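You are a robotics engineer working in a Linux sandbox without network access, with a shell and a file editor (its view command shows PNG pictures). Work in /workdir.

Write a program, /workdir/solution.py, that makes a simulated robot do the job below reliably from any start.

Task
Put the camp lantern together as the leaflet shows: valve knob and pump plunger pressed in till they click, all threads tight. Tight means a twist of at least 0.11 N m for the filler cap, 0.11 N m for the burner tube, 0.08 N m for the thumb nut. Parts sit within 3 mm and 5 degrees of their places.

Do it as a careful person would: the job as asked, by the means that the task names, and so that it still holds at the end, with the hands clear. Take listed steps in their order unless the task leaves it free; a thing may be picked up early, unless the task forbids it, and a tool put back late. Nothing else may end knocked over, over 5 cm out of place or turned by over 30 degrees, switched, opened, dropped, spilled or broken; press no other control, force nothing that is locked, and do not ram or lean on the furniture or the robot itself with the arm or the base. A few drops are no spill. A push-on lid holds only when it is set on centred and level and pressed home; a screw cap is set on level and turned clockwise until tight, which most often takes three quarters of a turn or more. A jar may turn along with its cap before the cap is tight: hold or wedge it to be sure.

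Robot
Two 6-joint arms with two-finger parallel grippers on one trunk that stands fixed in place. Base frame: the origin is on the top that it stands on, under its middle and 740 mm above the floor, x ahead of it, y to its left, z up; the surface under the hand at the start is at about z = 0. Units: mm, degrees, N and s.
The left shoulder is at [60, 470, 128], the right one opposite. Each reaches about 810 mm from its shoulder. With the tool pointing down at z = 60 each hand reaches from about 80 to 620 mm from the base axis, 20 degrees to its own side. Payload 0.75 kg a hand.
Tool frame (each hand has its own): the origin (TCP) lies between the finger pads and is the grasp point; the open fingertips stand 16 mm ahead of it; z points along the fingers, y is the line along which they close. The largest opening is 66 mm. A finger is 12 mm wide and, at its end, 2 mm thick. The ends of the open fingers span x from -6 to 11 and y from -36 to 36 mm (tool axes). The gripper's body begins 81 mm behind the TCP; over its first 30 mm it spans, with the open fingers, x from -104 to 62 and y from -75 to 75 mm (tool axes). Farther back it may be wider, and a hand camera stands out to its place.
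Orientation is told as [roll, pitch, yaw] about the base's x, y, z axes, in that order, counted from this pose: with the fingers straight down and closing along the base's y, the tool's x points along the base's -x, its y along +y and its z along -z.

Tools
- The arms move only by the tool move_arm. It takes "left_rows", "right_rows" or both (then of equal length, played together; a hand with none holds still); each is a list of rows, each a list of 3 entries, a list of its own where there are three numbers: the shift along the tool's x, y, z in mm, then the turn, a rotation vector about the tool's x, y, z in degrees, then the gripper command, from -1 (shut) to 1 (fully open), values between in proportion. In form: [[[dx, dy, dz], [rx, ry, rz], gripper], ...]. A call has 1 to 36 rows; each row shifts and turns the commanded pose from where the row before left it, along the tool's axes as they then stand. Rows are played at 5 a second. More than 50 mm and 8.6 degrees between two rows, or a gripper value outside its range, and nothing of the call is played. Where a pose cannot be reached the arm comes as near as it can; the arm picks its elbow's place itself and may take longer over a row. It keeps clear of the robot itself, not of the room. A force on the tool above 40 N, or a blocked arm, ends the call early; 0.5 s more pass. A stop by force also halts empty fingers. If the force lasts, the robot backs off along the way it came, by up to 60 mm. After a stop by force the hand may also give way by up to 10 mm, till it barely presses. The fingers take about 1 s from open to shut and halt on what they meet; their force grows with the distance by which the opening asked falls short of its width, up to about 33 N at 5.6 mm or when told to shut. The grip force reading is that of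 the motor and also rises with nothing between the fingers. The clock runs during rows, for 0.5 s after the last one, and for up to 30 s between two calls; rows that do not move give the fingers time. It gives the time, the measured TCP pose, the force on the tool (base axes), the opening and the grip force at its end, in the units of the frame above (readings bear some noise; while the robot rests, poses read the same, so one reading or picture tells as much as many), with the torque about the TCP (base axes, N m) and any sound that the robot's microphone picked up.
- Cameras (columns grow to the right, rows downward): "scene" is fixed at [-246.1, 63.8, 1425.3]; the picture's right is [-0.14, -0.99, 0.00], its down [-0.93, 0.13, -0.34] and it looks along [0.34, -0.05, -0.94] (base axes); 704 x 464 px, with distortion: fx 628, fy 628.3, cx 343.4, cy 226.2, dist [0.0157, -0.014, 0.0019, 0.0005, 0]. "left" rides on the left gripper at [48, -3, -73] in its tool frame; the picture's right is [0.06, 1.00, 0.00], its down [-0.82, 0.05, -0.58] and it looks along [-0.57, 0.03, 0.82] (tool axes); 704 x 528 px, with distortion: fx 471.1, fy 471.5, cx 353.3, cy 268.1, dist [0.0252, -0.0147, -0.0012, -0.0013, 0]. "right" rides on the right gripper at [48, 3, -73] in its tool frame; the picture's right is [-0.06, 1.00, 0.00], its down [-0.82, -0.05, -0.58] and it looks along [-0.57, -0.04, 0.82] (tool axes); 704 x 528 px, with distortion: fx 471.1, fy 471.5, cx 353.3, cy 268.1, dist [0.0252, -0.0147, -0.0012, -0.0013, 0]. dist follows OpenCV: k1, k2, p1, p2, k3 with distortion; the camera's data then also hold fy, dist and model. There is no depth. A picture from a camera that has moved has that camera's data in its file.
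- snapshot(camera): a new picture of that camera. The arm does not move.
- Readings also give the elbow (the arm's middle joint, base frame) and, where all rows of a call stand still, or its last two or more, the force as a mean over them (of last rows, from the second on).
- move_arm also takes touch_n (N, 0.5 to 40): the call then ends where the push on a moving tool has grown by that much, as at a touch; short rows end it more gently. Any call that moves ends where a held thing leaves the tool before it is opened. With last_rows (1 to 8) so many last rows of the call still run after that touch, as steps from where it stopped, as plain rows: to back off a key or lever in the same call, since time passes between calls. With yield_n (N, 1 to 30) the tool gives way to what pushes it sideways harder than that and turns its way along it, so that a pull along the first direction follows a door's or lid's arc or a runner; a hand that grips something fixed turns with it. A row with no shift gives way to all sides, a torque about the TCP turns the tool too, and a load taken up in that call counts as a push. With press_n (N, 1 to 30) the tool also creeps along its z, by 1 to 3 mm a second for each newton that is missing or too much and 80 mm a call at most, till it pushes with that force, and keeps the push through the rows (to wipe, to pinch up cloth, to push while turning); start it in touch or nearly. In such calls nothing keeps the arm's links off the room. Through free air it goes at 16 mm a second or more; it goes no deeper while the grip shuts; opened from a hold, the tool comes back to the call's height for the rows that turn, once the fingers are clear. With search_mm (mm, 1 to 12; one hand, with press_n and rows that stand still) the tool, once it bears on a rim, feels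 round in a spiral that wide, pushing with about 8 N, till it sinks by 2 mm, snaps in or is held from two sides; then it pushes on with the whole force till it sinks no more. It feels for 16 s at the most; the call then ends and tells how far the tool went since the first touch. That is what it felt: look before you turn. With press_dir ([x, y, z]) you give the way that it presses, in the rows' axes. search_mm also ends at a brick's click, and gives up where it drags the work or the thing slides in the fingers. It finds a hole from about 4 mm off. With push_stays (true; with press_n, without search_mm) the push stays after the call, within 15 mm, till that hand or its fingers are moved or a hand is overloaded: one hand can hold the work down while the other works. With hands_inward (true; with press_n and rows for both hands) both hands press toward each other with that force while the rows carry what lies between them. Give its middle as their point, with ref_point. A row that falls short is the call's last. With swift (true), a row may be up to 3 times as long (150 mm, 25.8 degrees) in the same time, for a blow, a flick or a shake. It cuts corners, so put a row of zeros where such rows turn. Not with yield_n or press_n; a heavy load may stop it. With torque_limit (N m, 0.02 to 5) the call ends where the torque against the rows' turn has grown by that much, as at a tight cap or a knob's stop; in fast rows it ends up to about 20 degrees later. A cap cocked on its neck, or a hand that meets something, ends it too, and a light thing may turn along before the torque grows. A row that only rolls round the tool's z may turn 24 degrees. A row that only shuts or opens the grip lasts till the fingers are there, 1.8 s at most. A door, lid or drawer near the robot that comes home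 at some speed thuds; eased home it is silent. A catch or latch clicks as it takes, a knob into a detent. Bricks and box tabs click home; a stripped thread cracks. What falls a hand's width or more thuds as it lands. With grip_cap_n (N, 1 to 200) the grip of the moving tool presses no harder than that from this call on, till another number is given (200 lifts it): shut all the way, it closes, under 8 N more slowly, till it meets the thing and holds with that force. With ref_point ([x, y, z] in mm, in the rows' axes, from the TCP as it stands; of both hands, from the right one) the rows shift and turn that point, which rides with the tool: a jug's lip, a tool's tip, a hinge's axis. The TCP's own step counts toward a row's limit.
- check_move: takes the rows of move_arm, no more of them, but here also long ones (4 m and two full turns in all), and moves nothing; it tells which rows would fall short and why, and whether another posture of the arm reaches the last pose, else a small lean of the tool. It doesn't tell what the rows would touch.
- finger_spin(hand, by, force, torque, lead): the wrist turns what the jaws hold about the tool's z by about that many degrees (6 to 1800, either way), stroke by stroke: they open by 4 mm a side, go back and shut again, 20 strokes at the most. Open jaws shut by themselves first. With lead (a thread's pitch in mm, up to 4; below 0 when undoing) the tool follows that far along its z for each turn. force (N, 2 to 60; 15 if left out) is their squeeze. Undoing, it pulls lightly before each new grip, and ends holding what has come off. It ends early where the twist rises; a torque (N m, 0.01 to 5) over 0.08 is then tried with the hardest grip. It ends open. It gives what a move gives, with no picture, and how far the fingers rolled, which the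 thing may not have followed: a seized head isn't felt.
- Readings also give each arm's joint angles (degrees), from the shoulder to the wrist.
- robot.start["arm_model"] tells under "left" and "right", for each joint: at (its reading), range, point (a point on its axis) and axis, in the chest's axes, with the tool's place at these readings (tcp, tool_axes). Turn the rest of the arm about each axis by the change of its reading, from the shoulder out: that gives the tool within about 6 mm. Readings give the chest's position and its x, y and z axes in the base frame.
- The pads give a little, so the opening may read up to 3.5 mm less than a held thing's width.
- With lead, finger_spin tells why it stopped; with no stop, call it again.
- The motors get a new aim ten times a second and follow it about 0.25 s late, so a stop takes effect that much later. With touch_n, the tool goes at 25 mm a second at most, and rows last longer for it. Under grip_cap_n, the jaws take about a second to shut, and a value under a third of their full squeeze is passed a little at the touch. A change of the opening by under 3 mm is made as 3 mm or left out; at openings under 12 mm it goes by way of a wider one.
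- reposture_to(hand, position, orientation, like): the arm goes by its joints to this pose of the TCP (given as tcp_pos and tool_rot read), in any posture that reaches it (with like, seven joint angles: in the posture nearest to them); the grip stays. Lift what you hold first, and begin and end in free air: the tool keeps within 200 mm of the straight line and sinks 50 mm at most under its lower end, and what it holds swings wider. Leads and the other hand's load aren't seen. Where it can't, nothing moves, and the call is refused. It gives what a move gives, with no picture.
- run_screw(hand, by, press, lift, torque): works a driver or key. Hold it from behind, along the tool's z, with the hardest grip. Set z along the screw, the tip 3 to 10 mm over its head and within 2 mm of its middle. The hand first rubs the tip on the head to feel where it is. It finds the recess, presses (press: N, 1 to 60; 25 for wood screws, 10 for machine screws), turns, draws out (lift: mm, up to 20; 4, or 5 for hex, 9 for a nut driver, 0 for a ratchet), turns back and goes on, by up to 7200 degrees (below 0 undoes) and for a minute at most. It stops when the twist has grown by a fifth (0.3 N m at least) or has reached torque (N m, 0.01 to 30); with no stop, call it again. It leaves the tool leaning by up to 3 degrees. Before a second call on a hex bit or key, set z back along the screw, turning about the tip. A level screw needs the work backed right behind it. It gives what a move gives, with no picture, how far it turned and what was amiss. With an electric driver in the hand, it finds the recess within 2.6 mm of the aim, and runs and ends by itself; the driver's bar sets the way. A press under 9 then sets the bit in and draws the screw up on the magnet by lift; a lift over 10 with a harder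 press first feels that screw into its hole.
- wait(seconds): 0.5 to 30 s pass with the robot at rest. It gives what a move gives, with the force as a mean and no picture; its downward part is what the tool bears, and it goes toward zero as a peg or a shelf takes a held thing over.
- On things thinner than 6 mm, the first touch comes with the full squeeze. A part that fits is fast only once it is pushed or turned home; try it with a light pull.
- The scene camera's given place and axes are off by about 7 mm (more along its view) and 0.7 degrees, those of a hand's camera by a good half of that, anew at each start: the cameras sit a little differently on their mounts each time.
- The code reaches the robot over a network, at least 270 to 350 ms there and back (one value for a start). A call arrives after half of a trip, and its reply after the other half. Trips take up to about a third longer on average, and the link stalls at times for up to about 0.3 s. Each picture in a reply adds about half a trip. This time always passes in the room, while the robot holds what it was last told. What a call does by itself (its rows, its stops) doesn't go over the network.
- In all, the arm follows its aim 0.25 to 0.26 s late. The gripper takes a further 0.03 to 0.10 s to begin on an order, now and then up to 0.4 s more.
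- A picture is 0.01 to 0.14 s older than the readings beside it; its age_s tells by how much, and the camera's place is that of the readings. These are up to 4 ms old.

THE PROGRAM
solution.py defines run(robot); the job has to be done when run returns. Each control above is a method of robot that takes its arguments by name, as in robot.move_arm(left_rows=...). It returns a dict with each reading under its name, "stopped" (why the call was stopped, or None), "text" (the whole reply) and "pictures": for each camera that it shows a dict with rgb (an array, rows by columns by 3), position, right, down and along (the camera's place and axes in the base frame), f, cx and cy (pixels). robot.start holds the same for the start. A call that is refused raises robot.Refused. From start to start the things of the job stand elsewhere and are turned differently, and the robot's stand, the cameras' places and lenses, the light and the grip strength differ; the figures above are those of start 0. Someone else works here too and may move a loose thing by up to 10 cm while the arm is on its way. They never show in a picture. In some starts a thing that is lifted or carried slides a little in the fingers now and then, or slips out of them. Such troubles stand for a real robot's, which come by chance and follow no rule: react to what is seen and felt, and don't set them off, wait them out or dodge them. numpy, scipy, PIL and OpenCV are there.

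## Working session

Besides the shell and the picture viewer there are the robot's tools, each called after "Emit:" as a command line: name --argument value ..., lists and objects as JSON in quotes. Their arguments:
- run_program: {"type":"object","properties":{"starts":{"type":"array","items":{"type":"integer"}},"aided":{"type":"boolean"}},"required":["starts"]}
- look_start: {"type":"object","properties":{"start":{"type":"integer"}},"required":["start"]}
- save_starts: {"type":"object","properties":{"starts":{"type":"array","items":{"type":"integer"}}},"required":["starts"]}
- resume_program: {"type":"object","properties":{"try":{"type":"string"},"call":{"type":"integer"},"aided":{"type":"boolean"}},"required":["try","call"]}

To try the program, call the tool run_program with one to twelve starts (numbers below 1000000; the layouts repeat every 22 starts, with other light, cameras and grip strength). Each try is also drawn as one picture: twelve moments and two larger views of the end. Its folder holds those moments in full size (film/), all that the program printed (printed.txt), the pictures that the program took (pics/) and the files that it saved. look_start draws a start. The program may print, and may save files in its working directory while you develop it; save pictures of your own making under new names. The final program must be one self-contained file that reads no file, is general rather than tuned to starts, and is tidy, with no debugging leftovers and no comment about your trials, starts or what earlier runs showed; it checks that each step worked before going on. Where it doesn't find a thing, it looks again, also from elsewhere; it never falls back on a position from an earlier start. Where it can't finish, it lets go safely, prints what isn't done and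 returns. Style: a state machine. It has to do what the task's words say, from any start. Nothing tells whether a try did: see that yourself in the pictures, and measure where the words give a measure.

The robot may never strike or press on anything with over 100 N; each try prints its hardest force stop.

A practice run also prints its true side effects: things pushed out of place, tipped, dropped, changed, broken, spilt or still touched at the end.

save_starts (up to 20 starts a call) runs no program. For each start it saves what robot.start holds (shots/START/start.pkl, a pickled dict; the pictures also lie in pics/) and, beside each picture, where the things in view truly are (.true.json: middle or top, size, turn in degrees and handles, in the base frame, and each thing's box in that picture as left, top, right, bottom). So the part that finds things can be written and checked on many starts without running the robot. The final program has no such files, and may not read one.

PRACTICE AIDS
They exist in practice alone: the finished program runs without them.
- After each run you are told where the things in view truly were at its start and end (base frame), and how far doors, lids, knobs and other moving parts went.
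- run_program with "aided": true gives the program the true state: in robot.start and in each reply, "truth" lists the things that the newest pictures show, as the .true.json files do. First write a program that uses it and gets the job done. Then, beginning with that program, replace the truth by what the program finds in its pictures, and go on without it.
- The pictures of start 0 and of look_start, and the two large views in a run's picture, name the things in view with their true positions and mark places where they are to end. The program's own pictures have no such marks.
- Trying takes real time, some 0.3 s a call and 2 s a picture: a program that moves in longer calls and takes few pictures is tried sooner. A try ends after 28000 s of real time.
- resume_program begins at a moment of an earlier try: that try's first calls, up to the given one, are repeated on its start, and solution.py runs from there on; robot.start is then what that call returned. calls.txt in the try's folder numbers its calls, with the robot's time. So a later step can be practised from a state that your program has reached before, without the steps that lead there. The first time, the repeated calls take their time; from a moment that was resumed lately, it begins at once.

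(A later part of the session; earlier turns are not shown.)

```bash
cd /workdir; cat src/10_head.py src/20_shapes.py src/30_chain.py
```

```text
"""Assemble the camp lantern in the order of its leaflet.

The parts are found by fitting the outlines of their known shapes to the hand
cameras' pictures. The same fit calibrates both arms, whose readings are off by
millimetres and degrees. The right hand builds the lantern; the left hand
passes it what lies out of its reach. Units: mm, degrees, N, s.
"""
import functools
import itertools
import re
from dataclasses import dataclass, replace

import cv2
import numpy as np
from scipy.spatial import cKDTree
from scipy.spatial.transform import Rotation

RAD = np.pi / 180
X, Y, Z = np.eye(3)
norm = np.linalg.norm


# ---------------------------------------------------------------- rigid motions

def pose(pos=(0, 0, 0), rot=None):
    out = np.eye(4)
    out[:3, 3] = pos
    if rot is not None:
        out[:3, :3] = rot
    return out


def turn(vector):
    """The pose that turns by a rotation vector given in degrees."""
    return pose(rot=cv2.Rodrigues(np.asarray(vector, float) * RAD)[0])


def inverse(frame):
    return pose(-frame[:3, :3].T @ frame[:3, 3], frame[:3, :3].T)


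def carry(frame, points):
    return np.asarray(points, float) @ frame[:3, :3].T + frame[:3, 3]


def motion(step):
    """The pose made of a shift and a rotation vector."""
    return pose(step[:3]) @ turn(step[3:])


def step_of(frame):
    return np.r_[frame[:3, 3], Rotation.from_matrix(frame[:3, :3]).as_rotvec(degrees=True)]


def adjoint(frame):
    """Maps a small motion told in a frame to the same motion told in its parent."""
    rot, (x, y, z) = frame[:3, :3], frame[:3, 3]
    out = np.zeros((6, 6))
    out[:3, :3] = out[3:, 3:] = rot
    out[:3, 3:] = np.array([[0, -z, y], [z, 0, -x], [-y, x, 0]]) @ rot * RAD
    return out


def unit(vectors):
    return vectors / np.maximum(norm(vectors, axis=-1, keepdims=True), 1e-9)


def angle_between(a, b):
    return np.arccos(np.clip(unit(a) @ unit(b), -1, 1)) / RAD


def swing(a, b):
    """The least turn that takes direction a to direction b."""
    axis = np.cross(a, b)
    if norm(axis) < 1e-9:
        axis = np.cross(a, X if abs(a[0]) < 0.9 else Y)
    return turn(unit(axis) * angle_between(a, b))


def turned_about(frame, point, rotation):
    return pose(point) @ rotation @ pose(-np.asarray(point)) @ frame


def hand_pose(pos, yaw=0.0, pitch=0.0, roll=0.0):
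    """A tool pose in the robot's own terms; all angles zero is straight down."""
    return pose(pos) @ turn(Z * yaw) @ turn(Y * pitch) @ turn(X * roll) @ turn(Y * 180)


# ----------------------------------------------------------------------- shapes

class Lathe:
    """A solid of revolution about z.

    The profile runs (radius, height) from the bottom outward, up and inward.
    Each stretch has a colour letter; at the corners listed as soft only the
    outline shows, and no crease.
    """

    def __init__(self, profile, colours, soft=(), at=(0, 0)):
        self.profile = np.array(profile, float)
        self.colours, self.soft, self.at = colours, soft, np.r_[at, 0.0]
        self.sides = np.diff(self.profile, axis=0)
        self.normals = unit(np.c_[self.sides[:, 1], -self.sides[:, 0]])

    def ring(self, radius, height, angles):
        return self.at + np.c_[radius * np.cos(angles), radius * np.sin(angles),
                               height + 0 * angles]

    def facing(self, side, corner, angles, eye):
        radius, height = self.profile[corner]
        outward = eye[0] * np.cos(angles) + eye[1] * np.sin(angles) - radius
        return self.normals[side, 0] * outward + self.normals[side, 1] * (eye[2] - height) > 0

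    def edges(self, eye, spacing):
        """Points and directions of the creases and outlines seen from eye."""
        eye = eye - self.at
        points, directions = [], []
        for i in range(1, len(self.sides)):
            radius, height = self.profile[i] + 0.02 * unit(self.normals[i - 1] + self.normals[i])
            angles = circle(radius, spacing)
            below, above = self.facing(i - 1, i, angles, eye), self.facing(i, i, angles, eye)
            angles = angles[below != above if i in self.soft else below | above]
            points.append(self.ring(radius, height, angles))
            directions.append(np.c_[-np.sin(angles), np.cos(angles), 0 * angles])
        for start, side, normal in zip(self.profile, self.sides, self.normals):
            count = int(norm(side) / spacing + 0.5)
            reach = normal[0] * np.hypot(*eye[:2])
            offset = normal @ (start - [0, eye[2]])
            if count == 0 or normal[0] < 0.05 or abs(offset) >= reach:
                continue
            line = start + 0.05 * normal + (np.arange(count)[:, None] + 0.5) / count * side
            for sign in (-1, 1):
                angle = np.arctan2(eye[1], eye[0]) + sign * np.arccos(offset / reach)
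                points.append(self.ring(*line.T, np.full(count, angle)))
                along = unit(np.r_[side[0] * np.cos(angle), side[0] * np.sin(angle), side[1]])
                directions.append(np.tile(along, (count, 1)))
        return np.vstack(points), np.vstack(directions)

    def faces(self, spacing):
        """Points spread over the surface, their normals and their colour letters."""
        points, normals, colours = [], [], []
        for start, side, normal, colour in zip(self.profile, self.sides, self.normals, self.colours):
            count = max(1, round(norm(side) / spacing))
            for k in range(count):
                radius, height = start + 0.05 * normal + (k + 0.5) / count * side
                angles = circle(radius, spacing)
                points.append(self.ring(radius, height, angles))
                normals.append(self.ring(*normal, angles) - self.at)
                colours += colour * len(angles)
        return np.vstack(points), np.vstack(normals), np.array(colours)

    def corners(self):
        return np.vstack([self.ring(radius, height, circle(radius, 7)) for radius, height in self.profile])

    def hides(self, eye, points):
        """Which points have this solid between them and the eye."""
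        rays = unit(eye - points)
        span = norm(eye - points, axis=1)[:, None]
        points = points - self.at
        rise = np.where(abs(self.sides[:, 1]) < 1e-3, 1e-3, self.sides[:, 1])
        slope = self.sides[:, 0] / rise
        height = points[:, 2:] - self.profile[:-1, 1]
        radius, growth = self.profile[:-1, 0] + slope * height, slope * rays[:, 2:]
        a = (rays[:, :2] ** 2).sum(1)[:, None] - growth ** 2 + 1e-12
        b = (rays[:, :2] * points[:, :2]).sum(1)[:, None] - radius * growth
        c = (points[:, :2] ** 2).sum(1)[:, None] - radius ** 2
        square = b * b - a * c
        root = np.sqrt(np.maximum(square, 0))
        hit = np.zeros(len(points), bool)
        for far in ((-b - root) / a, (-b + root) / a):
            share = (height + far * rays[:, 2:]) / rise
            hit |= ((square > 0) & (far > 0.8) & (far < span) & (share >= 0) & (share <= 1)).any(1)
        return hit

    def distance(self, points):
        """Signed distance from the surface, below zero inside."""
        points = points - self.at
        flat = np.c_[np.hypot(points[:, 0], points[:, 1]), points[:, 2]]
        starts = self.profile
        sides = np.roll(starts, -1, 0) - starts
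        rel = flat[:, None] - starts
        share = np.clip((rel * sides).sum(2) / ((sides ** 2).sum(1) + 1e-9), 0, 1)
        gap = norm(rel - share[..., None] * sides, axis=2).min(1)
        level = (rel[..., 1] < 0) != (rel[..., 1] < sides[:, 1])
        left = rel[..., 0] < sides[:, 0] * rel[..., 1] / np.where(sides[:, 1] == 0, 1, sides[:, 1])
        return np.where((level & left).sum(1) % 2, -gap, gap)


class Plate:
    """A flat board, centred on z and standing on z = 0."""

    def __init__(self, length, width, height, colour):
        self.half, self.height, self.colour = np.array([length, width]) / 2, height, colour

    def edges(self, eye, spacing):
        points, directions = [], []
        for out in (X, Y, -X, -Y):
            along = np.cross(Z, out)
            reach, half = abs(out[:2]) @ self.half, abs(along[:2]) @ self.half
            height = 0.0 if eye @ out > reach else self.height
            steps = np.arange(4 - half, half - 4, spacing)[:, None]
            points.append(out * reach + Z * height + steps * along)
            directions.append(np.tile(along, (len(steps), 1)))
        return np.vstack(points), np.vstack(directions)

    def faces(self, spacing):
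        xs, ys = (np.linspace(5 - half, half - 5, int(2 * half / spacing)) for half in self.half)
        points = np.array([(x, y, self.height) for x in xs for y in ys])
        return points, np.tile(Z, (len(points), 1)), np.full(len(points), self.colour)

    def corners(self):
        return np.array(list(itertools.product(*np.outer(self.half, (-1, 1)), (0, self.height))))

    def hides(self, eye, points):
        return np.zeros(len(points), bool)

    def distance(self, points):
        out = np.c_[abs(points[:, :2]) - self.half, points[:, 2] - self.height]
        return norm(np.maximum(out, 0), axis=1) + np.minimum(out.max(1), 0)


def circle(radius, spacing):
    return np.linspace(0, 2 * np.pi, max(8, int(2 * np.pi * radius / spacing)), endpoint=False)


class Shape:
    """The solids that make up one thing, in its own frame with the origin under its middle."""

    def __init__(self, radius, height, *solids, clear=False, either_way=False):
        self.radius, self.height, self.solids = radius, height, solids
        self.clear, self.either_way = clear, either_way
        self.middle = Z * height / 2
        self.bound = np.hypot(radius, height / 2)
        faces = [solid.faces(max(4.0, radius / 7)) for solid in solids]
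        self.skin, self.normals, self.colours = (np.concatenate(part) for part in zip(*faces))
        self.flat = isinstance(solids[0], Plate)
        self.hull = np.vstack([self.skin[::2]] + [solid.corners() for solid in solids])

    def edges(self, eye, spacing):
        found = [solid.edges(eye, spacing) for solid in self.solids]
        points, directions = (np.vstack(part) for part in zip(*found))
        seen = ~self.hides(eye, points)
        return points[seen], directions[seen]

    def hides(self, eye, points):
        return np.any([solid.hides(eye, points) for solid in self.solids], axis=0)

    def distance(self, points):
        return np.min([solid.distance(points) for solid in self.solids], axis=0)

    def rim_distance(self, points):
        """For a board, how far outside its rim points are, seen from above."""
        return (abs(points[:, :2]) - self.solids[0].half).max(1)

    def outer_distance(self, points):
        """A lower bound on the distance from the cylinder that holds the shape."""
        return np.maximum(norm(points[:, :2], axis=1) - self.radius,
                          abs(points[:, 2] - self.height / 2) - self.height / 2)


# Colour letters: Green, bLue, Brass, Red, Steel or white, Dark, wOod, leaTher, "-" for any.
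PUMP_HOLE, FILLER_NECK, VALVE_STEM = (53, 0), (-53, 0), (0, -54)
SHAPES = {
    "tank": Shape(
        75, 140,
        Lathe([(0, 0), (75, 0), (75, 61), (73, 66.5), (69.4, 70), (25, 70), (25, 75), (22.5, 77),
               (9, 77), (9, 112), (4, 112), (4, 139), (3, 140), (0, 140)],
              "-GGGGGGGBBBBB", soft=(2, 3, 6, 10, 11, 12)),
        Lathe([(0, 70), (9.8, 70), (9.8, 81.5), (8.5, 83), (7.2, 83), (0, 83)], "-BBB-",
              soft=(2, 3), at=FILLER_NECK),
        Lathe([(0, 70), (4, 70), (4, 83), (3, 84), (0, 84)], "-BBB", soft=(2, 3), at=VALVE_STEM),
        Lathe([(8, 70.1), (7.6, 70.1), (0, 70.1)], "-D", at=PUMP_HOLE)),
    "pump plunger": Shape(
        11, 75,
        Lathe([(0, 0), (5.6, 0), (7, 1.8), (7, 11.3), (3, 11.3), (3, 47.7), (7, 47.7), (7, 57),
               (11, 57), (11, 73.5), (9.5, 75), (0, 75)], "TTTTSSSDDDD", soft=(1, 2, 9, 10))),
    "valve knob": Shape(
        13, 20, Lathe([(0, 0), (13, 0), (13, 18), (11, 20), (0, 20)], "RRRR")),
    "filler cap": Shape(
        15, 19, Lathe([(0, 0), (15, 0), (15, 17), (13, 19), (0, 19)], "BBBB")),
    "steel collar": Shape(
        28, 42, Lathe([(25.3, 1), (25.3, 0), (28, 0), (28, 42), (25.3, 42), (25.3, 1)], "-SSS-"),
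        either_way=True),
    "burner pan": Shape(
        56, 14,
        Lathe([(4.6, 0), (56, 0), (56, 11.5), (53.6, 11.5), (53.6, 2.5), (40, 2.5), (40, 6), (38, 6),
               (38, 2.5), (14, 2.5), (14, 14), (4.6, 14), (4.6, 1)], "SSSSSSSSSSS-", soft=(6, 8))),
    "burner tube": Shape(
        12, 130,
        Lathe([(0, 0), (12, 0), (12, 20), (7, 20), (7, 83.5), (5.3, 86), (3.2, 86), (3.2, 129),
               (2, 130), (0, 130)], "BBBBBBBBB", soft=(5, 6, 7, 8))),
    "mesh mantle": Shape(
        17, 45,
        Lathe([(7.5, 1), (7.5, 0), (14, 0), (17, 8), (17, 37), (14, 45), (7.5, 45), (7.5, 1)],
              "-SSSSS-", soft=(3, 4)), either_way=True),
    "lantern globe": Shape(
        44, 100, Lathe([(41, 0), (44, 0), (44, 100), (41, 100), (41, 1)], "----"),
        clear=True, either_way=True),
    "globe guard": Shape(
        51, 94,
        Lathe([(47.7, 81), (47.7, 80), (51, 80), (51, 94), (47.7, 94), (47.7, 81)], "-SSSS"),
        Lathe([(47.7, 0), (51, 0), (51, 14), (47.7, 14), (47.7, 1)], "SSSS"), either_way=True),
    "lantern hood": Shape(
        64, 25,
        Lathe([(3.8, 0), (64, 0), (64, 3), (26, 11), (26, 22), (23, 25), (3.8, 25), (3.8, 1)],
              "-GGGGG-", soft=(1,))),
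    "thumb nut": Shape(
        12, 25,
        Lathe([(0, 0), (12, 0), (12, 15), (10.8, 20), (7.5, 23.6), (3.5, 25), (0, 25)], "BBBBBB",
              soft=(3, 4, 5))),
    "plunger stand": Shape(
        13.5, 18, Lathe([(7.6, 0), (13.5, 0), (13.5, 18), (7.6, 18), (7.6, 1)], "OOO-")),
    "green board": Shape(156, 6, Plate(220, 220, 6, "G")),
    "blue board": Shape(209, 6, Plate(290, 300, 6, "L")),
}
FITTINGS = Shape(75, 84, *SHAPES["tank"].solids[1:])


# ------------------------------------------------------------------- kinematics

JOINTS = [0, 1, 3, 4, 5, 6]            # the six that move, among the seven readings
TOOL_IN_FLANGE = turn(Y * 90)[:3, :3]


class Chain:
    """One arm's links, and what has been learned about the errors of its readings."""

    # Unknowns: the camera on its mount (6), the joints' zeros (6), the foot's shift (3), sag (1).
    DOUBT = np.array([5, 5, 5, 0.6, 0.6, 0.6, 0.8, 0.8, 0.8, 2.5, 2.5, 2.5, 6, 6, 3, 0.08])
    DRIFT = np.array([0, 0, 0, 0, 0, 0, 0.003, 0.005, 0.005, 0.01, 0.01, 0.01, 0.04, 0.04, 0.04, 0])

    def __init__(self, start, side):
        model = start["arm_model"][side]
        points = np.array(model["point"])[JOINTS]
        self.side = side
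        self.shoulder = points[1] + start["chest position"]
        self.upper, self.fore = norm(points[2] - points[1]), norm(points[4] - points[2])
        self.hand = norm(model["tcp"] - points[4])
        rise = points[2] - points[1]
        self.lean = np.arctan2(rise[2], np.hypot(*rise[:2])) + model["at"][1] * RAD
        mirror = np.sign(model["axis"][0][2])
        self.signs = np.array([mirror, 1, 1, mirror, 1, mirror])
        self.low, self.high = np.array(model["range"])[JOINTS].T
        self.given_mount = inverse(read_pose(start, side)) @ camera_pose(start["pictures"][side])
        self.errors = np.r_[np.zeros(15), -0.1]

    def links(self, joints):
        """The tool's pose, and each joint's axis and a point on it."""
        a = joints * self.signs
        plane = turn(Z * a[0])[:3, :3]
        slope = self.lean - a[1] * RAD
        elbow = self.shoulder + plane @ [np.cos(slope), 0, np.sin(slope)] * self.upper
        fore = plane @ turn(Y * (a[1] + a[2] - 90))[:3, :3]
        wrist = elbow + fore[:, 0] * self.fore
        rolled = fore @ turn(X * a[3])[:3, :3]
        flange = rolled @ turn(Y * a[4])[:3, :3] @ turn(X * a[5])[:3, :3]
        axes = np.array([Z, plane[:, 1], plane[:, 1], fore[:, 0], rolled[:, 1], flange[:, 0]])
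        points = np.array([self.shoulder, self.shoulder, elbow, wrist, wrist, wrist])
        tool = pose(wrist + flange[:, 0] * self.hand, flange @ TOOL_IN_FLANGE)
        return tool, axes * self.signs[:, None], points

    def solve(self, tool, stretch=False):
        """The joint angles that give a tool pose, or None where it is too far."""
        wrist = tool[:3, 3] - tool[:3, 2] * self.hand - self.shoulder
        out, span = np.hypot(*wrist[:2]), norm(wrist)
        bend = (self.upper ** 2 + span ** 2 - self.fore ** 2) / (2 * self.upper * span)
        if bend > 1 and not stretch:
            return None
        heading = np.arctan2(wrist[1], wrist[0]) / RAD
        slope = np.arctan2(wrist[2], out) + np.arccos(min(bend, 1))
        dip = np.arctan2(self.upper * np.sin(slope) - wrist[2], out - self.upper * np.cos(slope)) / RAD
        rest = (turn(Z * heading) @ turn(Y * dip))[:3, :3].T @ tool[:3, :3] @ TOOL_IN_FLANGE.T
        shoulder = (self.lean - slope) / RAD
        return self.signs * [heading, shoulder, dip - shoulder + 90,
                             np.arctan2(rest[1, 0], -rest[2, 0]) / RAD,
                             np.arccos(np.clip(rest[0, 0], -1, 1)) / RAD,
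                             np.arctan2(rest[0, 1], rest[0, 2]) / RAD]

    def load(self, joints):
        """Roughly the torque of the hand's and forearm's weight that bends each joint."""
        tool, axes, points = self.links(joints)
        arms = np.cross(tool[:3, 3] - 120 * tool[:3, 2] - points, -Z) / 1000
        return (axes * arms).sum(1) * [0, 0, 5, 9, 9, 0]

    def offsets(self, joints):
        return self.errors[6:12] + self.errors[15] * self.load(joints)

    def tool(self, joints):
        """Where the tool truly is at these readings."""
        return pose(self.errors[12:15]) @ self.links(joints + self.offsets(joints))[0]

    def tool_slopes(self, joints):
        """How the true tool moves, in the base frame, with each unknown."""
        _, axes, points = self.links(joints + self.offsets(joints))
        out = np.zeros((6, 16))
        out[:3, 6:12] = np.cross(points + self.errors[12:15], axes).T * RAD
        out[3:, 6:12] = axes.T
        out[:3, 12:15] = np.eye(3)
        out[:, 15] = out[:, 6:12] @ self.load(joints)
        return out

    def joints_for(self, tool, margin=4.0):
        """The readings at which the tool is truly at a pose, or None where it can't be."""
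        true = self.solve(pose(-self.errors[12:15]) @ tool)
        if true is None:
            return None
        joints = true - self.offsets(true)
        low = np.maximum(self.low + margin, [-180, -180, 22 + 2 * margin, -120, 16 + margin, -180])
        return joints if (joints > low).all() and (joints < self.high - margin).all() else None

    @property
    def mount(self):
        return self.given_mount @ motion(self.errors[:6])


def read_pose(reply, side):
    roll, pitch, yaw = reply[side + "_tool_rot"]
    return hand_pose(reply[side + "_tcp_pos"], yaw, pitch, roll)


def camera_pose(picture):
    u, _, vt = np.linalg.svd(np.array([picture[axis] for axis in ("right", "down", "along")]).T)
    return pose(picture["position"], u @ vt)
```

```bash
cd /workdir; cat src/40_view.py src/50_world.py
```

```text
# --------------------------------------------------------------------- pictures

def finger_corners(opening, sign):
    """One finger's outline as its camera sees it, from the far root round the tip to the near root."""
    corners = np.array([(-24.2, 6.6, -50), (-0.7, 0, 14.83), (9.2, 0, 14.83), (9.2, 1.77, 14.83),
                        (21.3, 28.2, -45)])
    return (corners + Y * (opening / 2 - 0.08)) * [1, sign, 1]


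def finger_edges(opening):
    points, directions = [], []
    for sign in (-1, 1):
        far_root, far_tip, near_tip, outer_tip, near_root = finger_corners(opening, sign)
        for start, end, shares in ((far_root, far_tip, np.linspace(0.35, 0.96, 40)),
                                   (far_tip, near_tip, np.linspace(0.15, 0.85, 14)),
                                   (outer_tip, near_root, np.linspace(0.04, 0.45, 30))):
            points.append(start + shares[:, None] * (end - start))
            directions.append(np.tile(unit(end - start), (len(shares), 1)))
    return np.vstack(points), np.vstack(directions)


def ramp(values, low, high):
    return np.clip((values - low) / (high - low), 0, 1)


class View:
    """A hand camera's picture, with the arm's readings at that moment."""

    def __init__(self, picture, chain, joints, openings):
        self.chain, self.opening, self.openings = chain, openings[chain], dict(openings)
        self.joints = {**joints, chain: chain.solve(camera_pose(picture) @ inverse(chain.given_mount))}
        self.focal = np.array([picture["f"], picture.get("fy", picture["f"])])
        self.centre = np.array([picture["cx"], picture["cy"]])
        self.size = np.array(picture["rgb"].shape[1::-1])
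        self.image = cv2.GaussianBlur(self.undistorted(picture), (0, 0), 0.8)
        self.slip = np.zeros(6)
        self.mask_fingers()
        self.grains = {}
        self.colours = self.colour_maps()

    def undistorted(self, picture):
        matrix = np.vstack([np.c_[np.diag(self.focal), self.centre], Z])
        maps = cv2.initUndistortRectifyMap(matrix, np.array(picture.get("dist", np.zeros(5))), None,
                                           matrix, tuple(self.size.tolist()), cv2.CV_32FC1)
        return cv2.remap(picture["rgb"].astype(np.float32), *maps, cv2.INTER_CUBIC,
                         borderMode=cv2.BORDER_REPLICATE).clip(0, 255)

    def project(self, points):
        """Pixels of points that are told in the camera's frame."""
        return points[..., :2] / np.maximum(points[..., 2:], 1) * self.focal + self.centre

    def finger_outline(self):
        """Points on the fingers' outlines, their pixels and the outward normals there."""
        points, directions = finger_edges(self.opening)
        back = inverse(self.chain.mount)
        pixels = self.project(carry(back, points))
        normals = unit(self.project(carry(back, points + 0.1 * directions)) - pixels)[:, ::-1] * [-1, 1]
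        return points, pixels, normals * -np.sign(points[:, 1:2])

    def mask_fingers(self):
        self.free = np.zeros(self.image.shape[:2], np.uint8)
        self.free[6:-6, 6:-6] = 1
        for sign in (-1, 1):
            outline = self.project(carry(inverse(self.chain.mount), finger_corners(self.opening, sign)))
            ends = [outline[i] + 1500 * unit(outline[i] - outline[j]) for i, j in ((4, 3), (0, 1))]
            outline = np.vstack([outline, ends]).round().astype(np.int32)
            cv2.fillPoly(self.free, [outline], 0)
            cv2.polylines(self.free, [outline], True, 0, 9)

    def index(self, pixels):
        spots = np.clip(np.rint(pixels), 0, self.size - 1).astype(np.int32)
        return spots[..., 1] * self.size[0] + spots[..., 0]

    def shows(self, pixels):
        return self.free.ravel()[self.index(pixels)] > 0

    def grain(self, blur):
        """Edge direction at twice its angle, as a complex number that nears 1 on a clear edge."""
        if blur not in self.grains:
            level = cv2.blur(self.image.mean(2), (5, 5))[..., None] + 20
            gx, gy = (cv2.Sobel(self.image, cv2.CV_32F, dx, 1 - dx) / (8 * level) for dx in (1, 0))
            xx, xy, yy = (cv2.GaussianBlur((a * b).mean(2), (0, 0), blur)
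                          for a, b in ((gx, gx), (gx, gy), (gy, gy)))
            floor = 0.008 ** 2 + 3 * np.median(xx + yy)
            self.grains[blur] = ((xx - yy + 2j * xy) / (xx + yy + floor)).astype(np.complex64).ravel()
        return self.grains[blur]

    def colour_maps(self):
        """For each colour letter, how well each pixel agrees with it, from 0 to 1."""
        logs = np.log(cv2.GaussianBlur(self.image, (0, 0), 1.0) + 8)
        warm, cool, light = logs[..., 0] - logs[..., 1], logs[..., 2] - logs[..., 1], logs[..., 1]
        grey = (abs(warm - 0.02) < 0.12) & (abs(cool + 0.08) < 0.16) & (light > np.log(95))
        if grey.mean() > 0.03:
            warm, cool = warm - np.median(warm[grey]), cool - np.median(cool[grey])
        else:
            warm, cool = warm - 0.02, cool + 0.08
        plain = ramp(np.hypot(warm, cool), 0.25, 0.14)
        maps = {
            "G": ramp(warm, -0.06, -0.16) * ramp(cool, 0.06, -0.02),
            "L": ramp(cool, 0.1, 0.22) * ramp(warm, 0.0, -0.08) * ramp(warm, -0.65, -0.5),
            "B": ramp(cool, -0.25, -0.45) * ramp(warm, 0.6, 0.45) * ramp(warm, -0.2, -0.08),
            "R": ramp(warm, 0.45, 0.7),
            "S": plain * ramp(light, np.log(45), np.log(70)),
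            "D": np.maximum(ramp(light, np.log(110), np.log(80)) * ramp(np.hypot(warm, cool), 0.3, 0.15),
                            ramp(light, np.log(50), np.log(35))),
            "O": ramp(warm, 0.02, 0.09) * ramp(cool, -0.06, -0.14) * ramp(cool, -0.6, -0.45),
            "T": ramp(warm, 0.08, 0.2) * ramp(warm, 0.8, 0.6) * ramp(cool, -0.45, -0.3),
        }
        return {letter: (255 * agreement).astype(np.uint8).ravel() for letter, agreement in maps.items()}

    def find_edges(self, pixels, normals, reach):
        """How far along each normal the likeliest edge lies, and how much it counts."""
        steps = np.arange(-reach - 1, reach + 1.01, 0.5)
        line = pixels[:, None] + normals[:, None] * steps[:, None]
        across = normals[:, None, ::-1] * [-1, 1]
        values = sum(cv2.remap(self.image, (line + side * across).astype(np.float32), None,
                               cv2.INTER_LINEAR, borderMode=cv2.BORDER_REPLICATE)
                     for side in (-1.5, 0, 1.5)) / 3
        slope = norm(values[:, 2:] - values[:, :-2], axis=2) / np.sqrt(3)
        contrast = slope[:, 1:-1] / (values[:, 2:-2].mean(2) + 20)
        peaks = (slope[:, 1:-1] >= slope[:, :-2]) & (slope[:, 1:-1] > slope[:, 2:])
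        merit = peaks * np.minimum(contrast, 0.12) * np.exp(-1.4 * (steps[2:-2] / reach) ** 2)
        rows, best = np.arange(len(pixels)), merit.argmax(1)
        a, b, c = (slope[rows, best + k] for k in range(3))
        shifts = steps[best + 2] + np.clip(0.25 * (a - c) / np.minimum(a - 2 * b + c, -1e-6), -0.5, 0.5)
        return shifts, peaks[rows, best] * ramp(contrast[rows, best], 0.01, 0.04)


class Sketch:
    """What a shape at some pose should look like in a view: edge points and coloured spots."""

    def __init__(self, view, shape, seen_at, screens=(), spacing=5.0):
        self.view, self.seen_at = view, seen_at
        eye = inverse(seen_at)[:3, 3]
        points, directions = shape.edges(eye, spacing * norm(eye - shape.middle) / view.focal[0])
        keep = self.unscreened(points, screens)
        self.points, directions = points[keep], directions[keep]
        self.pixels = self.project(self.points)
        self.normals = unit(self.project(self.points + 0.1 * directions) - self.pixels)[:, ::-1] * [-1, 1]
        front = (unit(eye - shape.skin) * shape.normals).sum(1) > 0.3
        spots = np.flatnonzero(front & (shape.colours != "-"))
        spots = np.concatenate([[]] + [thinned(spots[shape.colours[spots] == letter], 25)
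                                       for letter in sorted(set(shape.colours[spots]))]).astype(int)
        spots = spots[~shape.hides(eye, shape.skin[spots]) & self.unscreened(shape.skin[spots], screens)]
        self.spots, self.letters = shape.skin[spots], shape.colours[spots]

    def project(self, points):
        return self.view.project(carry(self.seen_at, points))

    def unscreened(self, points, screens):
        points = carry(self.seen_at, points)
        keep = points[:, 2] > 30
        for shape, seen_at in screens:
            back = inverse(seen_at)
            keep &= ~shape.hides(back[:3, 3], carry(back, points))
        return keep

    def judge(self, move=None, most=150, blur=1.0):
        """Agreement with the picture and the share in sight, for each of some moves.

        move maps points of the shape to their pixels under each move.
        """
        view = self.view
        move = move or (lambda points: self.project(points)[None])
        some = thinned(np.arange(len(self.points)), most)
        at = view.index(move(self.points[some]))
        free = view.free.ravel()[at]
        count = free.sum(1, dtype=np.float32)
        wanted = ((self.normals[some] @ [1, -1j]) ** 2).astype(np.complex64)
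        score = ((view.grain(blur)[at] * free) @ wanted).real / (count + 3)
        total, weight = 0.7 * 0.1, 0.1
        for letter in set(self.letters):
            at = view.index(move(self.spots[self.letters == letter]))
            free = view.free.ravel()[at]
            spots = free.sum(1, dtype=np.float32)
            total = total + (view.colours[letter][at] * free).sum(1) / 255 / (spots + 2)
            weight = weight + spots / (spots + 2)
        return score * np.minimum(total / weight / 0.7, 1), count / max(len(some), 1)

    def best_shift(self, reach):
        """The shift in the picture, up to reach pixels, at which the sketch agrees best."""
        best = np.zeros(2)
        for step, span in ((max(1.0, reach / 20), reach), (1.0, max(1.0, reach / 20))):
            shifts = best + grid(span, step)
            score, share = self.judge(lambda points: self.project(points) + shifts[:, None])
            merit = score * ramp(share, 0, 0.8 * share[len(share) // 2] + 1e-6)
            best = shifts[(merit * (1 - 0.15 * (norm(shifts, axis=1) / reach) ** 2)).argmax()]
        return best


def thinned(items, most):
    return items[np.linspace(0, len(items) - 1, most).astype(int)] if len(items) > most else items


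def grid(reach, step):
    line = np.arange(-int(reach / step), int(reach / step) + 1) * step
    return np.stack(np.meshgrid(line, line), -1).reshape(-1, 2)


# ------------------------------------------------------------------ world model

class Body:
    """A thing whose pose is estimated: on the table, in a hand (a Chain) or on another Body."""

    def __init__(self, name, slot):
        self.name, self.shape, self.slot = name, SHAPES[name], slot
        self.parent = self.local = None

    @property
    def known(self):
        return self.local is not None

    @property
    def held(self):
        return isinstance(self.parent, Chain)


class World:
    """An iterated Kalman filter over the arms' errors and the poses of all things."""

    SLIP = np.array([0.25, 0.25, 0.25, 0.04, 0.04, 0.04])   # a camera's error in one view

    def __init__(self, chains):
        self.slots = {chain: slice(16 * i, 16 * i + 16) for i, chain in enumerate(chains)}
        first = 16 * len(chains)
        self.bodies = {name: Body(name, slice(first + 6 * i, first + 6 * i + 6))
                       for i, name in enumerate(SHAPES)}
        self.size = first + 6 * len(SHAPES)
        self.cov = np.diag(np.r_[np.tile(Chain.DOUBT, len(chains)), np.ones(6 * len(SHAPES))] ** 2)
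        self.joints, self.openings = {}, {}

    def __getitem__(self, name):
        return self.bodies[name]

    def known(self):
        return [body for body in self.bodies.values() if body.known]

    def where(self, thing, joints=None):
        """The pose in the base frame of a body or of a chain's tool."""
        if thing is None:
            return np.eye(4)
        if isinstance(thing, Chain):
            return thing.tool((joints or self.joints)[thing])
        return self.where(thing.parent, joints) @ thing.local

    def riding_on(self, base):
        return [body for body in self.known() if body.parent is base]

    def middle(self, body):
        return carry(self.where(body), body.shape.middle)

    def slopes(self, thing, joints):
        """How a thing moves, in the base frame, with each unknown."""
        if isinstance(thing, Body):
            out = self.slopes(thing.parent, joints)
            out[:, thing.slot] = adjoint(self.where(thing, joints) @ pose(thing.shape.middle))
            return out
        out = np.zeros((6, self.size))
        if thing is not None:
            out[:, self.slots[thing]] = thing.tool_slopes(joints[thing])
        return out

    def put(self, body, frame, doubt, parent=None):
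        """Start a body anew at a pose in the base frame; doubt is told along the base's axes."""
        body.parent, body.local = parent, inverse(self.where(parent)) @ frame
        self.cov[body.slot, :] = self.cov[:, body.slot] = 0
        self.loosen(body, doubt)

    def loosen(self, body, doubt):
        back = adjoint(pose(rot=self.where(body)[:3, :3].T))
        self.cov[body.slot, body.slot] += back @ np.diag(np.square(doubt) + 1e-6) @ back.T

    def forget(self):
        """Keep the estimates but drop the certainty, so that the same views can be used anew."""
        own = np.diag(self.cov).copy()
        for slot in self.slots.values():
            own[slot] = Chain.DOUBT ** 2
        first = 16 * len(self.slots)
        own[first:] = np.where(own[first:] > 0.01, 25, own[first:])
        self.cov = np.diag(own)

    def drift(self, chain):
        self.cov[self.slots[chain], self.slots[chain]] += np.diag(Chain.DRIFT ** 2)

    def save(self):
        return ({chain: chain.errors for chain in self.slots},
                {body: (body.parent, body.local) for body in self.bodies.values()}, self.cov.copy())

    def restore(self, saved, change=None):
        errors, places, cov = saved
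        change = np.zeros(self.size) if change is None else change
        for chain, slot in self.slots.items():
            chain.errors = errors[chain] + change[slot]
        for body, (body.parent, body.local) in places.items():
            if body.known:
                middle = body.shape.middle
                body.local = body.local @ pose(middle) @ motion(change[body.slot]) @ pose(-middle)
        self.cov = cov.copy()

    def camera(self, view):
        return self.where(view.chain, view.joints) @ view.chain.mount @ motion(view.slip)

    def seen_at(self, view, body):
        return inverse(self.camera(view)) @ self.where(body, view.joints)

    def seen_slopes(self, view, body):
        """How a body, or with None the fingers, moves in a view's frame with each unknown."""
        out = np.zeros((6, self.size))
        if body is not None:
            apart = self.slopes(body, view.joints) - self.slopes(view.chain, view.joints)
            out = adjoint(inverse(self.camera(view))) @ apart
        first = self.slots[view.chain].start
        out[:, first:first + 6] -= np.eye(6)
        return out

    def screens(self, view, shape, seen_at, but=None):
        """The known things that may hide part of a shape in a view."""
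        target, found = carry(seen_at, shape.middle), []
        for body in self.known():
            if body is but or body.shape.clear or body.shape.flat:
                continue
            other = self.seen_at(view, body)
            middle = carry(other, body.shape.middle)
            sizes = [np.arcsin(min(1, s.bound / norm(at))) / RAD
                     for s, at in ((shape, target), (body.shape, middle))]
            if angle_between(target, middle) < sum(sizes):
                found.append((body.shape, other))
        for chain, opening in view.openings.items():
            other = inverse(self.camera(view)) @ self.where(chain, view.joints)
            if chain is not view.chain and norm(other[:3, 3] - target) < 200 + shape.bound:
                found.append((Hand(opening), other))
        return found

    def sketch(self, view, body):
        """The body as it should look in a view, or None where too little of it is in sight."""
        seen_at = self.seen_at(view, body)
        if not in_front(view, body.shape, seen_at):
            return None
        sketch = Sketch(view, body.shape, seen_at, self.screens(view, body.shape, seen_at, body))
        sketch.share = view.shows(sketch.pixels).sum() / len(Sketch(view, body.shape, seen_at).pixels)
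        return sketch if view.shows(sketch.pixels).sum() >= 15 and sketch.share > 0.15 else None

    def score(self, views, body):
        """How well the views bear out a body's pose, and how much of it they show in all."""
        sketches = [sketch for sketch in (self.sketch(view, body) for view in views) if sketch]
        seen = sum(sketch.share for sketch in sketches)
        return sum(sketch.judge()[0][0] * sketch.share for sketch in sketches) / (seen + 1e-6), seen

    def joint_score(self, views, bodies):
        scores, seen = np.transpose([self.score(views, body) for body in bodies])
        return scores @ seen / (seen.sum() + 1e-6), seen.sum()

    def pixel_doubt(self, view, body):
        middle = carry(self.seen_at(view, body), body.shape.middle)
        moves = pixel_slopes(view, np.tile(middle, (2, 1)), np.eye(2)) @ self.seen_slopes(view, body)
        return np.sqrt(np.linalg.eigvalsh(moves @ self.cov @ moves.T)[-1])

    def match_body(self, view, body, reach, search):
        sketch = self.sketch(view, body)
        if sketch is None:
            return None
        shift = 0
        if search:
            shift = sketch.best_shift(min(3 * self.pixel_doubt(view, body) + 3, 80))
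        keep = view.shows(sketch.pixels + shift)
        return matched(view, body, sketch.points[keep], (sketch.pixels + shift)[keep],
                       sketch.normals[keep], reach)

    def match_fingers(self, view, reach):
        points, pixels, normals = view.finger_outline()
        keep = ((pixels > 4) & (pixels < view.size - 5)).all(1)
        return matched(view, None, points[keep], pixels[keep], normals[keep], reach)

    def find_fingers(self, views):
        """Learn where a camera sits on its hand from the dark outline of the fingers."""
        view, chain = views[0], views[0].chain
        light = np.log(np.max([each.image.mean(2) for each in views], axis=0) + 20).ravel()
        for span, step, gap in ((14, 1.4, 7), (1.5, 0.3, 2.5)):
            points, _, normals = view.finger_outline()
            shifts = np.array(list(itertools.product(np.arange(-span, span + 0.01, step), repeat=3)))
            pixels = view.project(carry(inverse(chain.mount), points[::2]) - shifts[:, None])
            outside, inside = (light[view.index(pixels + sign * gap * normals[::2])] for sign in (1, -1))
            best = np.minimum(outside - inside, 0.6).sum(1).argmax()
            chain.errors = chain.errors + np.r_[shifts[best], np.zeros(13)]
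        self.fit(views, [None], (5, 3, 2, 2), search=False)
        for view in views:
            view.mask_fingers()

    def fit(self, views, bodies, reaches=(6, 4, 2.5, 2), search=True):
        """Update all estimates from the edges of some bodies (None: the fingers) in some views."""
        saved = self.save()
        prior = np.diag(np.r_[np.zeros(self.size), np.tile(self.SLIP ** -2, len(views))])
        prior[:self.size, :self.size] = np.linalg.inv(self.cov)
        change = np.r_[np.zeros(self.size), np.concatenate([view.slip for view in views])]
        information = prior
        for reach in reaches:
            matches = [self.match_body(view, body, reach, search) if body else
                       self.match_fingers(view, reach) for view in views for body in bodies]
            for softness in ((30, 8, 3, 1.5) if search else (2, 1)):
                information, pull = prior.copy(), prior @ change
                for match in filter(None, matches):
                    slopes = np.zeros((6, len(change)))
                    slopes[:, :self.size] = self.seen_slopes(match.view, match.body)
                    if match.body and match.body.parent is not match.view.chain:
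                        first = self.size + 6 * views.index(match.view)
                        slopes[:, first:first + 6] = -np.eye(6)
                    seen_at = (self.seen_at(match.view, match.body) if match.body else
                               inverse(match.view.chain.mount))
                    weight, force = match.equations(seen_at, softness * max(0.6, reach / 4))
                    information += slopes.T @ weight @ slopes
                    pull += slopes.T @ force
                change = change - np.linalg.solve(information, pull)
                self.restore(saved, change)
                for view, slip in zip(views, change[self.size:].reshape(-1, 6)):
                    view.slip = slip
            search = False
        cov = np.linalg.inv(information)[:self.size, :self.size]
        self.cov = (cov + cov.T) / 2


@dataclass
class Match:
    """Points of a body's edges and the picture's edges that they belong to."""
    view: View
    body: Body
    points: np.ndarray
    targets: np.ndarray
    normals: np.ndarray
    weights: np.ndarray

    def equations(self, seen_at, softness):
        points = carry(seen_at, self.points)
        misses = ((self.view.project(points) - self.targets) * self.normals).sum(1)
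        weights = self.weights / (1 + (misses / softness) ** 2) ** 2
        weights *= 3 * min(1, 60 / len(points))     # neighbours err together
        slopes = pixel_slopes(self.view, points, self.normals)
        return slopes.T @ (slopes * weights[:, None]), slopes.T @ (weights * misses)


def matched(view, body, points, pixels, normals, reach):
    if len(points) < 10:
        return None
    shifts, weights = view.find_edges(pixels, normals, reach)
    return Match(view, body, points, pixels + normals * shifts[:, None], normals, weights)


def pixel_slopes(view, points, normals):
    """How far pixels move along their normals with a small motion told in the camera's frame."""
    along = np.c_[normals, -(normals * points[:, :2]).sum(1) / points[:, 2]] * view.focal[0] / points[:, 2:]
    return np.c_[along, np.cross(points, along) * RAD]


def in_front(view, shape, seen_at, extra=0.0):
    middle = carry(seen_at, shape.middle)
    margin = (shape.bound + extra) * view.focal[0] / max(middle[2], 1)
    return middle[2] > 30 and (abs(view.project(middle) - view.size / 2) < view.size / 2 + margin).all()
```

```bash
cd /workdir; cat src/60_room.py src/70_arm.py
```

```text
# -------------------------------------------------------------------- free space

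# The hand behind its fingers, as boxes (low corner, high corner) in the tool's frame.
HAND_BOXES = np.array([[(-30, -76, -112), (30, 76, -77)],        # rail
                       [(-42, -42, -235), (42, 42, -100)],       # motor and wrist
                       [(-120, -38, -160), (-30, 38, -102)],     # large camera
                       [(30, -16, -106), (62, 16, -72)]])        # small camera
HAND_CORNERS = np.array([corner for box in HAND_BOXES for corner in itertools.product(*box.T)], float)


def hand_distance(points, opening):
    """A lower bound on the distance from the hand, for points told in the tool's frame."""
    x, y, z = np.ascontiguousarray(points.T)
    outward, behind = abs(y) - opening / 2, 16 - z
    gaps = np.maximum.reduce([-outward, -behind, behind - 100, outward - np.minimum(3 + 0.32 * behind, 21),
                              abs(x - 1) - np.minimum(7 + 0.27 * behind, 27)])
    for middle, half in zip(HAND_BOXES.mean(1), np.ptp(HAND_BOXES, axis=1) / 2):
        gaps = np.minimum(gaps, np.maximum.reduce([abs(at - m) - h for at, m, h in zip((x, y, z), middle, half)]))
    return gaps


def hand_corners(opening):
    fingers = [(x, sign * (opening / 2 + y), z) for sign in (-1, 1)
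               for x, y, z in ((-6, 1, 16), (9, 1, 16), (-26, 21, -50), (26, 21, -50))]
    return np.vstack([fingers, HAND_CORNERS])


def hand_skin(opening):
    """Points spread over the hand, in the tool's frame."""
    fingers = [(1 + x * min(7 + 0.27 * back, 27), sign * (opening / 2 + y * min(3 + 0.32 * back, 21)), 16 - back)
               for back in range(0, 95, 5) for x in (-1, 0, 1) for y in (0, 1) for sign in (-1, 1)]
    boxes = [list(itertools.product(*(np.linspace(a, b, 2 + int((b - a) / 25)) for a, b in box.T)))
             for box in HAND_BOXES]
    return np.vstack([fingers, *boxes])


@dataclass
class Hand:
    """A hand as something that blocks the other hand's view."""
    opening: float

    def hides(self, eye, points):
        rays = points[:, None] + unit(eye - points)[:, None] * np.geomspace(1, 200, 28)[:, None]
        return (hand_distance(rays.reshape(-1, 3), self.opening).reshape(len(points), 28) < 0.5).any(1)


class Room:
    """What a hand has to keep clear of, as the world model has it now."""

    AMPLE = 25.0

    def __init__(self, world, close_to=(), without=(), extra=np.zeros((0, 3))):
        standing = [body for body in world.known() if not body.held and body not in without]
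        clouds = [np.c_[carry(world.where(body), body.shape.hull),
                        np.full(len(body.shape.hull), 0 if body in close_to else 3)]
                  for body in standing if not body.shape.flat]
        cloud = np.vstack([np.c_[extra, np.full(len(extra), 2)], *clouds])
        cloud = cloud[np.argsort(cloud[:, 2])]
        self.cloud, self.margins = cloud[:, :3].copy(), cloud[:, 3]
        self.boards = [(inverse(world.where(body)), body.shape) for body in standing if body.shape.flat]
        self.posts = np.array([(0, 0)] + [chain.shoulder[:2] for chain in world.slots])
        # The leaflet leans back from behind the green board and the parts that lie round it.
        behind = [world.middle(body)[0] + (170 if body.shape.flat else 18)
                  for body in world.known() if not body.held and world.middle(body)[1] > -60]
        self.leaflet_foot = max(behind + [450])

    def floor(self, spots):
        """The height of what a thing would stand on at each of some spots."""
        return np.max([np.zeros(len(spots))] + [
            shape.height * (shape.rim_distance(carry(back, np.c_[spots, np.zeros(len(spots))])) < 0)
            for back, shape in self.boards], axis=0)

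    def furniture_distance(self, points):
        x, y, z = points.T
        leaflet = np.max([(self.leaflet_foot - x) * 0.94 + z * 0.34, -130 - y, z - 290], axis=0)
        posts = norm(points[:, None, :2] - self.posts, axis=2) - 75
        boards = [shape.distance(carry(back, points)).min() for back, shape in self.boards
                  if z.min() < shape.height + self.AMPLE]
        return min(z.min(), leaflet.min(), posts.min(), y.min() + 610, self.AMPLE, *boards)

    def clearance(self, tool, opening, held=None):
        """How far the hand at a pose, and what it holds, is from touching anything."""
        corners = hand_corners(opening)
        if held is not None:
            corners = np.vstack([corners, carry(held.local, thinned(held.shape.hull, 80))])
        corners = carry(tool, corners)
        low, high = corners.min(0) - self.AMPLE, corners.max(0) + self.AMPLE
        first = np.searchsorted(self.cloud[:, 2], low[2])
        x, y, _ = self.cloud[first:].T
        near = first + np.flatnonzero((x > low[0]) & (x < high[0]) & (y > low[1]) & (y < high[1]))
        gap = self.furniture_distance(corners)
        if len(near):
            points = carry(inverse(tool), self.cloud[near])
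            gap = min(gap, (hand_distance(points, opening) - self.margins[near]).min())
            if held is not None:
                gap = min(gap, held.shape.outer_distance(carry(inverse(held.local), points)).min())
        return gap


# -------------------------------------------------------------------------- arms

class Trouble(Exception):
    """Something did not go as planned; the job lets go safely, looks again and retries."""


class Arm:
    """Moves one arm to true poses and takes its pictures."""

    OPEN = 66.0
    # How far a joint's command has to lead its reading before friction lets it move down or up.
    SLACK = np.array([[-0.25, -2.1, -0.8, -0.25, -0.25, -0.3], [0.25, -0.25, 0.1, 0.25, 0.35, 0.3]])
    RELUCTANCE = np.array([1.5, 5, 2, 1, 1, 0.2])      # fine moves spare the joints with much slack

    def __init__(self, robot, world, chain):
        self.robot, self.world, self.chain, self.side = robot, world, chain, chain.side
        self.world.joints[chain] = chain.solve(read_pose(robot.start, self.side))
        self.aim = self.joints + self.SLACK.mean(0)
        self.asked = self.world.openings[chain] = self.OPEN
        self.twist, self.drag = 0.0, [0.05]
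        self.squeeze, self.other, self.heard, self.touching = 200, None, [], False
        own = np.sign(chain.shoulder[1])
        self.park = chain.solve(hand_pose([250, own * 370, 290], yaw=-own * 30, pitch=-15))

    @property
    def joints(self):
        return self.world.joints[self.chain]

    @property
    def opening(self):
        return self.world.openings[self.chain]

    @property
    def lead(self):
        return self.aim - self.joints

    @property
    def tool(self):
        return self.world.where(self.chain)

    @property
    def held(self):
        return next(iter(self.world.riding_on(self.chain)), None)

    @property
    def clicked(self):
        return any(re.search("snap|click", sound) for sound in self.heard)

    @property
    def net_twist(self):
        """The twist about the tool's z beyond the wrist's own friction."""
        return self.twist - np.median(self.drag)

    def order(self, control, **arguments):
        """Call one of the robot's controls and take in its readings."""
        try:
            reply = getattr(self.robot, control)(**arguments)
        except self.robot.Refused as refusal:
            raise Trouble(f"the robot refused a call: {refusal}") from refusal
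        self.world.joints = {chain: chain.solve(read_pose(reply, chain.side), stretch=True)
                             for chain in self.world.slots}
        self.world.openings = {chain: reply[chain.side + "_gripper_width"] for chain in self.world.slots}
        self.twist = read_pose(reply, self.side)[:3, 2] @ -np.array(reply[self.side + "_ft_torque"])
        self.heard += re.findall(r"heard: (.*)", reply["text"])
        if "commanded pose is now the measured one" in reply["text"]:
            self.aim = self.joints
        return reply

    def play(self, steps, **options):
        """Play rows that are given as steps along the tool's axes, with the present grip."""
        grip = float(np.clip(self.asked / 33 - 1, -1, 1))
        rows = [[step[:3].tolist(), step[3:].tolist(), grip] for step in steps]
        return self.order("move_arm", **{self.side + "_rows": rows}, grip_cap_n=self.squeeze, **options)

    def rest(self, rows, **options):
        return self.play([np.zeros(6)] * rows, **options)

    def command(self, aims, rest=0):
        """Take the motors' command through some joint angles."""
        for first in range(0, len(aims), 32):
            before, some = self.joints, aims[first:first + 32]
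            poses = [self.chain.links(aim)[0] for aim in [self.aim, *some]]
            steps = [step_of(inverse(a) @ b) for a, b in zip(poses, poses[1:])]
            self.aim = some[-1]
            reply = self.play(steps + [np.zeros(6)] * rest * (first + 32 >= len(aims)))
            if reply["stopped"] or abs(self.lead).max() > 7:
                self.aim, self.touching = self.joints + np.clip(self.lead, *self.SLACK), False
                raise Trouble(f"the {self.side} arm fell short: {reply['stopped'] or 'out of reach'}")
            if not self.touching:
                # The command cannot be read, but a joint that has just moved far trails it by a known lead.
                moved, last = self.joints - before, some[-1] - some[-min(4, len(some))]
                sliding = (abs(moved) > 2) & (moved * last > 0) & (abs(last) > 0.5)
                self.aim = self.joints + np.where(sliding, np.where(moved > 0, self.SLACK[1], self.SLACK[0]),
                                                  np.clip(self.lead, *self.SLACK))

    def follow(self, waypoints, speed=1.0, rest=0):
        """Go through joint waypoints, easing in and out, and ahead of friction."""
        corners = np.array([self.joints, *waypoints])
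        marks = np.linspace(0, len(waypoints), 8 * len(waypoints) + 1)
        fine = along(np.arange(len(corners)), corners, marks)
        poses = [self.chain.links(joints)[0] for joints in fine]
        steps = np.array([step_of(inverse(a) @ b) for a, b in zip(poses, poses[1:])])
        effort = np.r_[0, np.cumsum(np.maximum(norm(steps[:, :3], axis=1) / 36,
                                               norm(steps[:, 3:], axis=1) / 7) + 1e-6)] / speed
        pace = [min(1, 0.35 * k, 0.35 * (count + 1 - k))
                for count in [int(np.ceil(effort[-1])) + 2] for k in range(1, count + 1)]
        path = along(effort, fine, np.cumsum(pace) / sum(pace) * effort[-1])
        aims, lead = [], self.lead
        for change, joints in zip(np.diff([self.joints, *path], axis=0), path):
            lead = np.clip(lead + np.clip(4 * np.ptp(self.SLACK, axis=0) * change, -0.8, 0.8), *self.SLACK)
            aims.append(joints + lead)
        self.command(aims, rest)
        self.world.drift(self.chain)

    def joints_for(self, tool):
        joints = self.chain.joints_for(tool, margin=1.5)
        if joints is None:
            raise Trouble(f"the {self.side} arm cannot reach a pose")
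        return joints

    def slide(self, tool, speed=0.5, rest=1):
        """Move the tool along a straight line."""
        start = self.tool
        step = step_of(inverse(start) @ tool)
        count = 1 + int(norm(step[:3]) / 15)
        self.follow([self.joints_for(start @ motion(step * k / count)) for k in range(1, count + 1)],
                    speed, rest)

    def settle(self, tool, point=(0, 0, 0), within=0.8, tries=8):
        """Nudge the joints through their slack till a point of the tool is in place."""
        weights = np.array([2, 2, 0.7, 2, 2, 0.7]) * ([1, 1, 0, 1, 1, 1] if self.touching else 1)
        for _ in range(tries):
            here = carry(self.tool, point)
            miss = np.r_[carry(tool, point) - here, step_of(tool @ inverse(self.tool))[3:]]
            if (norm(miss[:2]) < within and abs(miss[2]) < 1 + 2 * within
                    and norm(miss[3:] * [1, 1, 0.5]) < 0.5 + within):
                return
            slopes = (adjoint(pose(-here)) @ self.chain.tool_slopes(self.joints)[:, 6:12]) * weights[:, None]
            short = np.linalg.solve(slopes.T @ slopes + np.diag(self.RELUCTANCE ** 2), slopes.T @ (miss * weights))
            slack = np.where(short > 0, self.SLACK[1], self.SLACK[0]) - self.lead
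            step = 0.9 * short + 0.55 * slack * ramp(abs(short), 0.02, 0.14) * (not self.touching)
            self.command([self.aim + step / 2, self.aim + step])

    def route(self, goal, room):
        """Joint waypoints to a goal, raised at the shoulder as far as needed to stay clear."""
        @functools.cache
        def stretch(a, b):
            count = 2 + int(abs(np.subtract(b, a) * [1, 1, 1, 0.5, 0.5, 0.3]).max() / 2)
            return min(room.clearance(self.chain.tool(joints), self.opening, self.held)
                       for joints in np.linspace(a, b, count))

        def clearance(*corners):
            return min(stretch(tuple(a), tuple(b)) for a, b in zip(corners, corners[1:]))

        def raised(joints, by):
            return np.maximum(joints - [0, by, 0, 0, 0, 0], self.chain.low + 6)

        enough = min(22, 0.8 * clearance(self.joints, self.joints), 0.8 * clearance(goal, goal))
        tried = []
        for up, down in sorted(itertools.product((0, 5, 11, 19, 30), repeat=2), key=sum):
            waypoints = [raised(self.joints, up), raised(goal, down), goal]
            tried.append((clearance(self.joints, *waypoints), len(tried), waypoints))
            if tried[-1][0] >= min(enough, enough / 0.8 - 1):
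                return waypoints
        best, _, waypoints = max(tried)
        if best < min(3, 2 * enough):
            raise Trouble(f"no clear way for the {self.side} arm")
        return waypoints

    def skin(self):
        return carry(self.tool, hand_skin(self.opening))

    def heading_to(self, spot):
        x, y, _ = spot - self.chain.shoulder
        return np.arctan2(y, x) / RAD

    def travel(self, goal, rest=1):
        if abs(goal - self.joints).max() > 2.5:
            room = Room(self.world, extra=self.other.skin())
            self.follow(self.route(goal, room), 0.7 if self.held else 1.0, rest)

    def withdraw(self, shift):
        """Move straight by a shift, or by as much of it as is in reach."""
        goals = (pose(shift * share) @ self.tool for share in (1, 0.75, 0.5, 0.25))
        goal = next((goal for goal in goals if self.chain.joints_for(goal, margin=2) is not None), None)
        if goal is not None:
            self.slide(goal)

    def set_fingers(self, opening, squeeze=200):
        self.asked, self.squeeze = opening, squeeze
        self.rest(3)

    def lower(self, shift, speed=0.1):
        """Shift the hand where it may come to bear; the soft joints keep the push small."""
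        self.touching = True
        self.slide(pose(shift) @ self.tool, speed)

    def press(self, force, seconds=1.6, roll=0.0, **options):
        """Creep straight down till the push has grown to force, rolling the wrist meanwhile."""
        links, rows = self.chain.links, round(5 * seconds)
        lower = self.joints_for(pose(-Z * 5) @ self.tool) - self.joints
        down = Z if roll else unit((inverse(links(self.aim)[0]) @ links(self.aim + lower)[0])[:3, 3])
        self.aim, self.touching = None, True
        reply = self.play([np.r_[0, 0, 0, 0, 0, roll / rows]] * rows, press_n=force, press_dir=down.tolist(),
                          **options)
        if self.aim is None:
            self.aim = self.joints + self.SLACK.mean(0) + [0, 0.9, 0, 0, 0, 0] + lower * force / 3.5
        return reply

    def ease(self):
        """Take back the push that stays after bearing on something."""
        if self.touching:
            self.command([self.joints + self.SLACK.mean(0)])
        self.touching = False

    def roll_to(self, angle):
        by = angle - self.joints[5]
        count = 1 + int(abs(by) / 22)
        self.command([self.aim + np.r_[np.zeros(5), by * k / count] for k in range(1, count + 1)])
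        self.drag.append(abs(self.twist))

    def look(self):
        reply = self.robot.snapshot(camera=self.side)
        self.heard += re.findall(r"heard: (.*)", reply["text"])
        return View(reply["pictures"][self.side], self.chain, self.world.joints, self.world.openings)


def along(marks, rows, wanted):
    """Rows interpolated at other marks."""
    return np.array([np.interp(wanted, marks, column) for column in rows.T]).T
```

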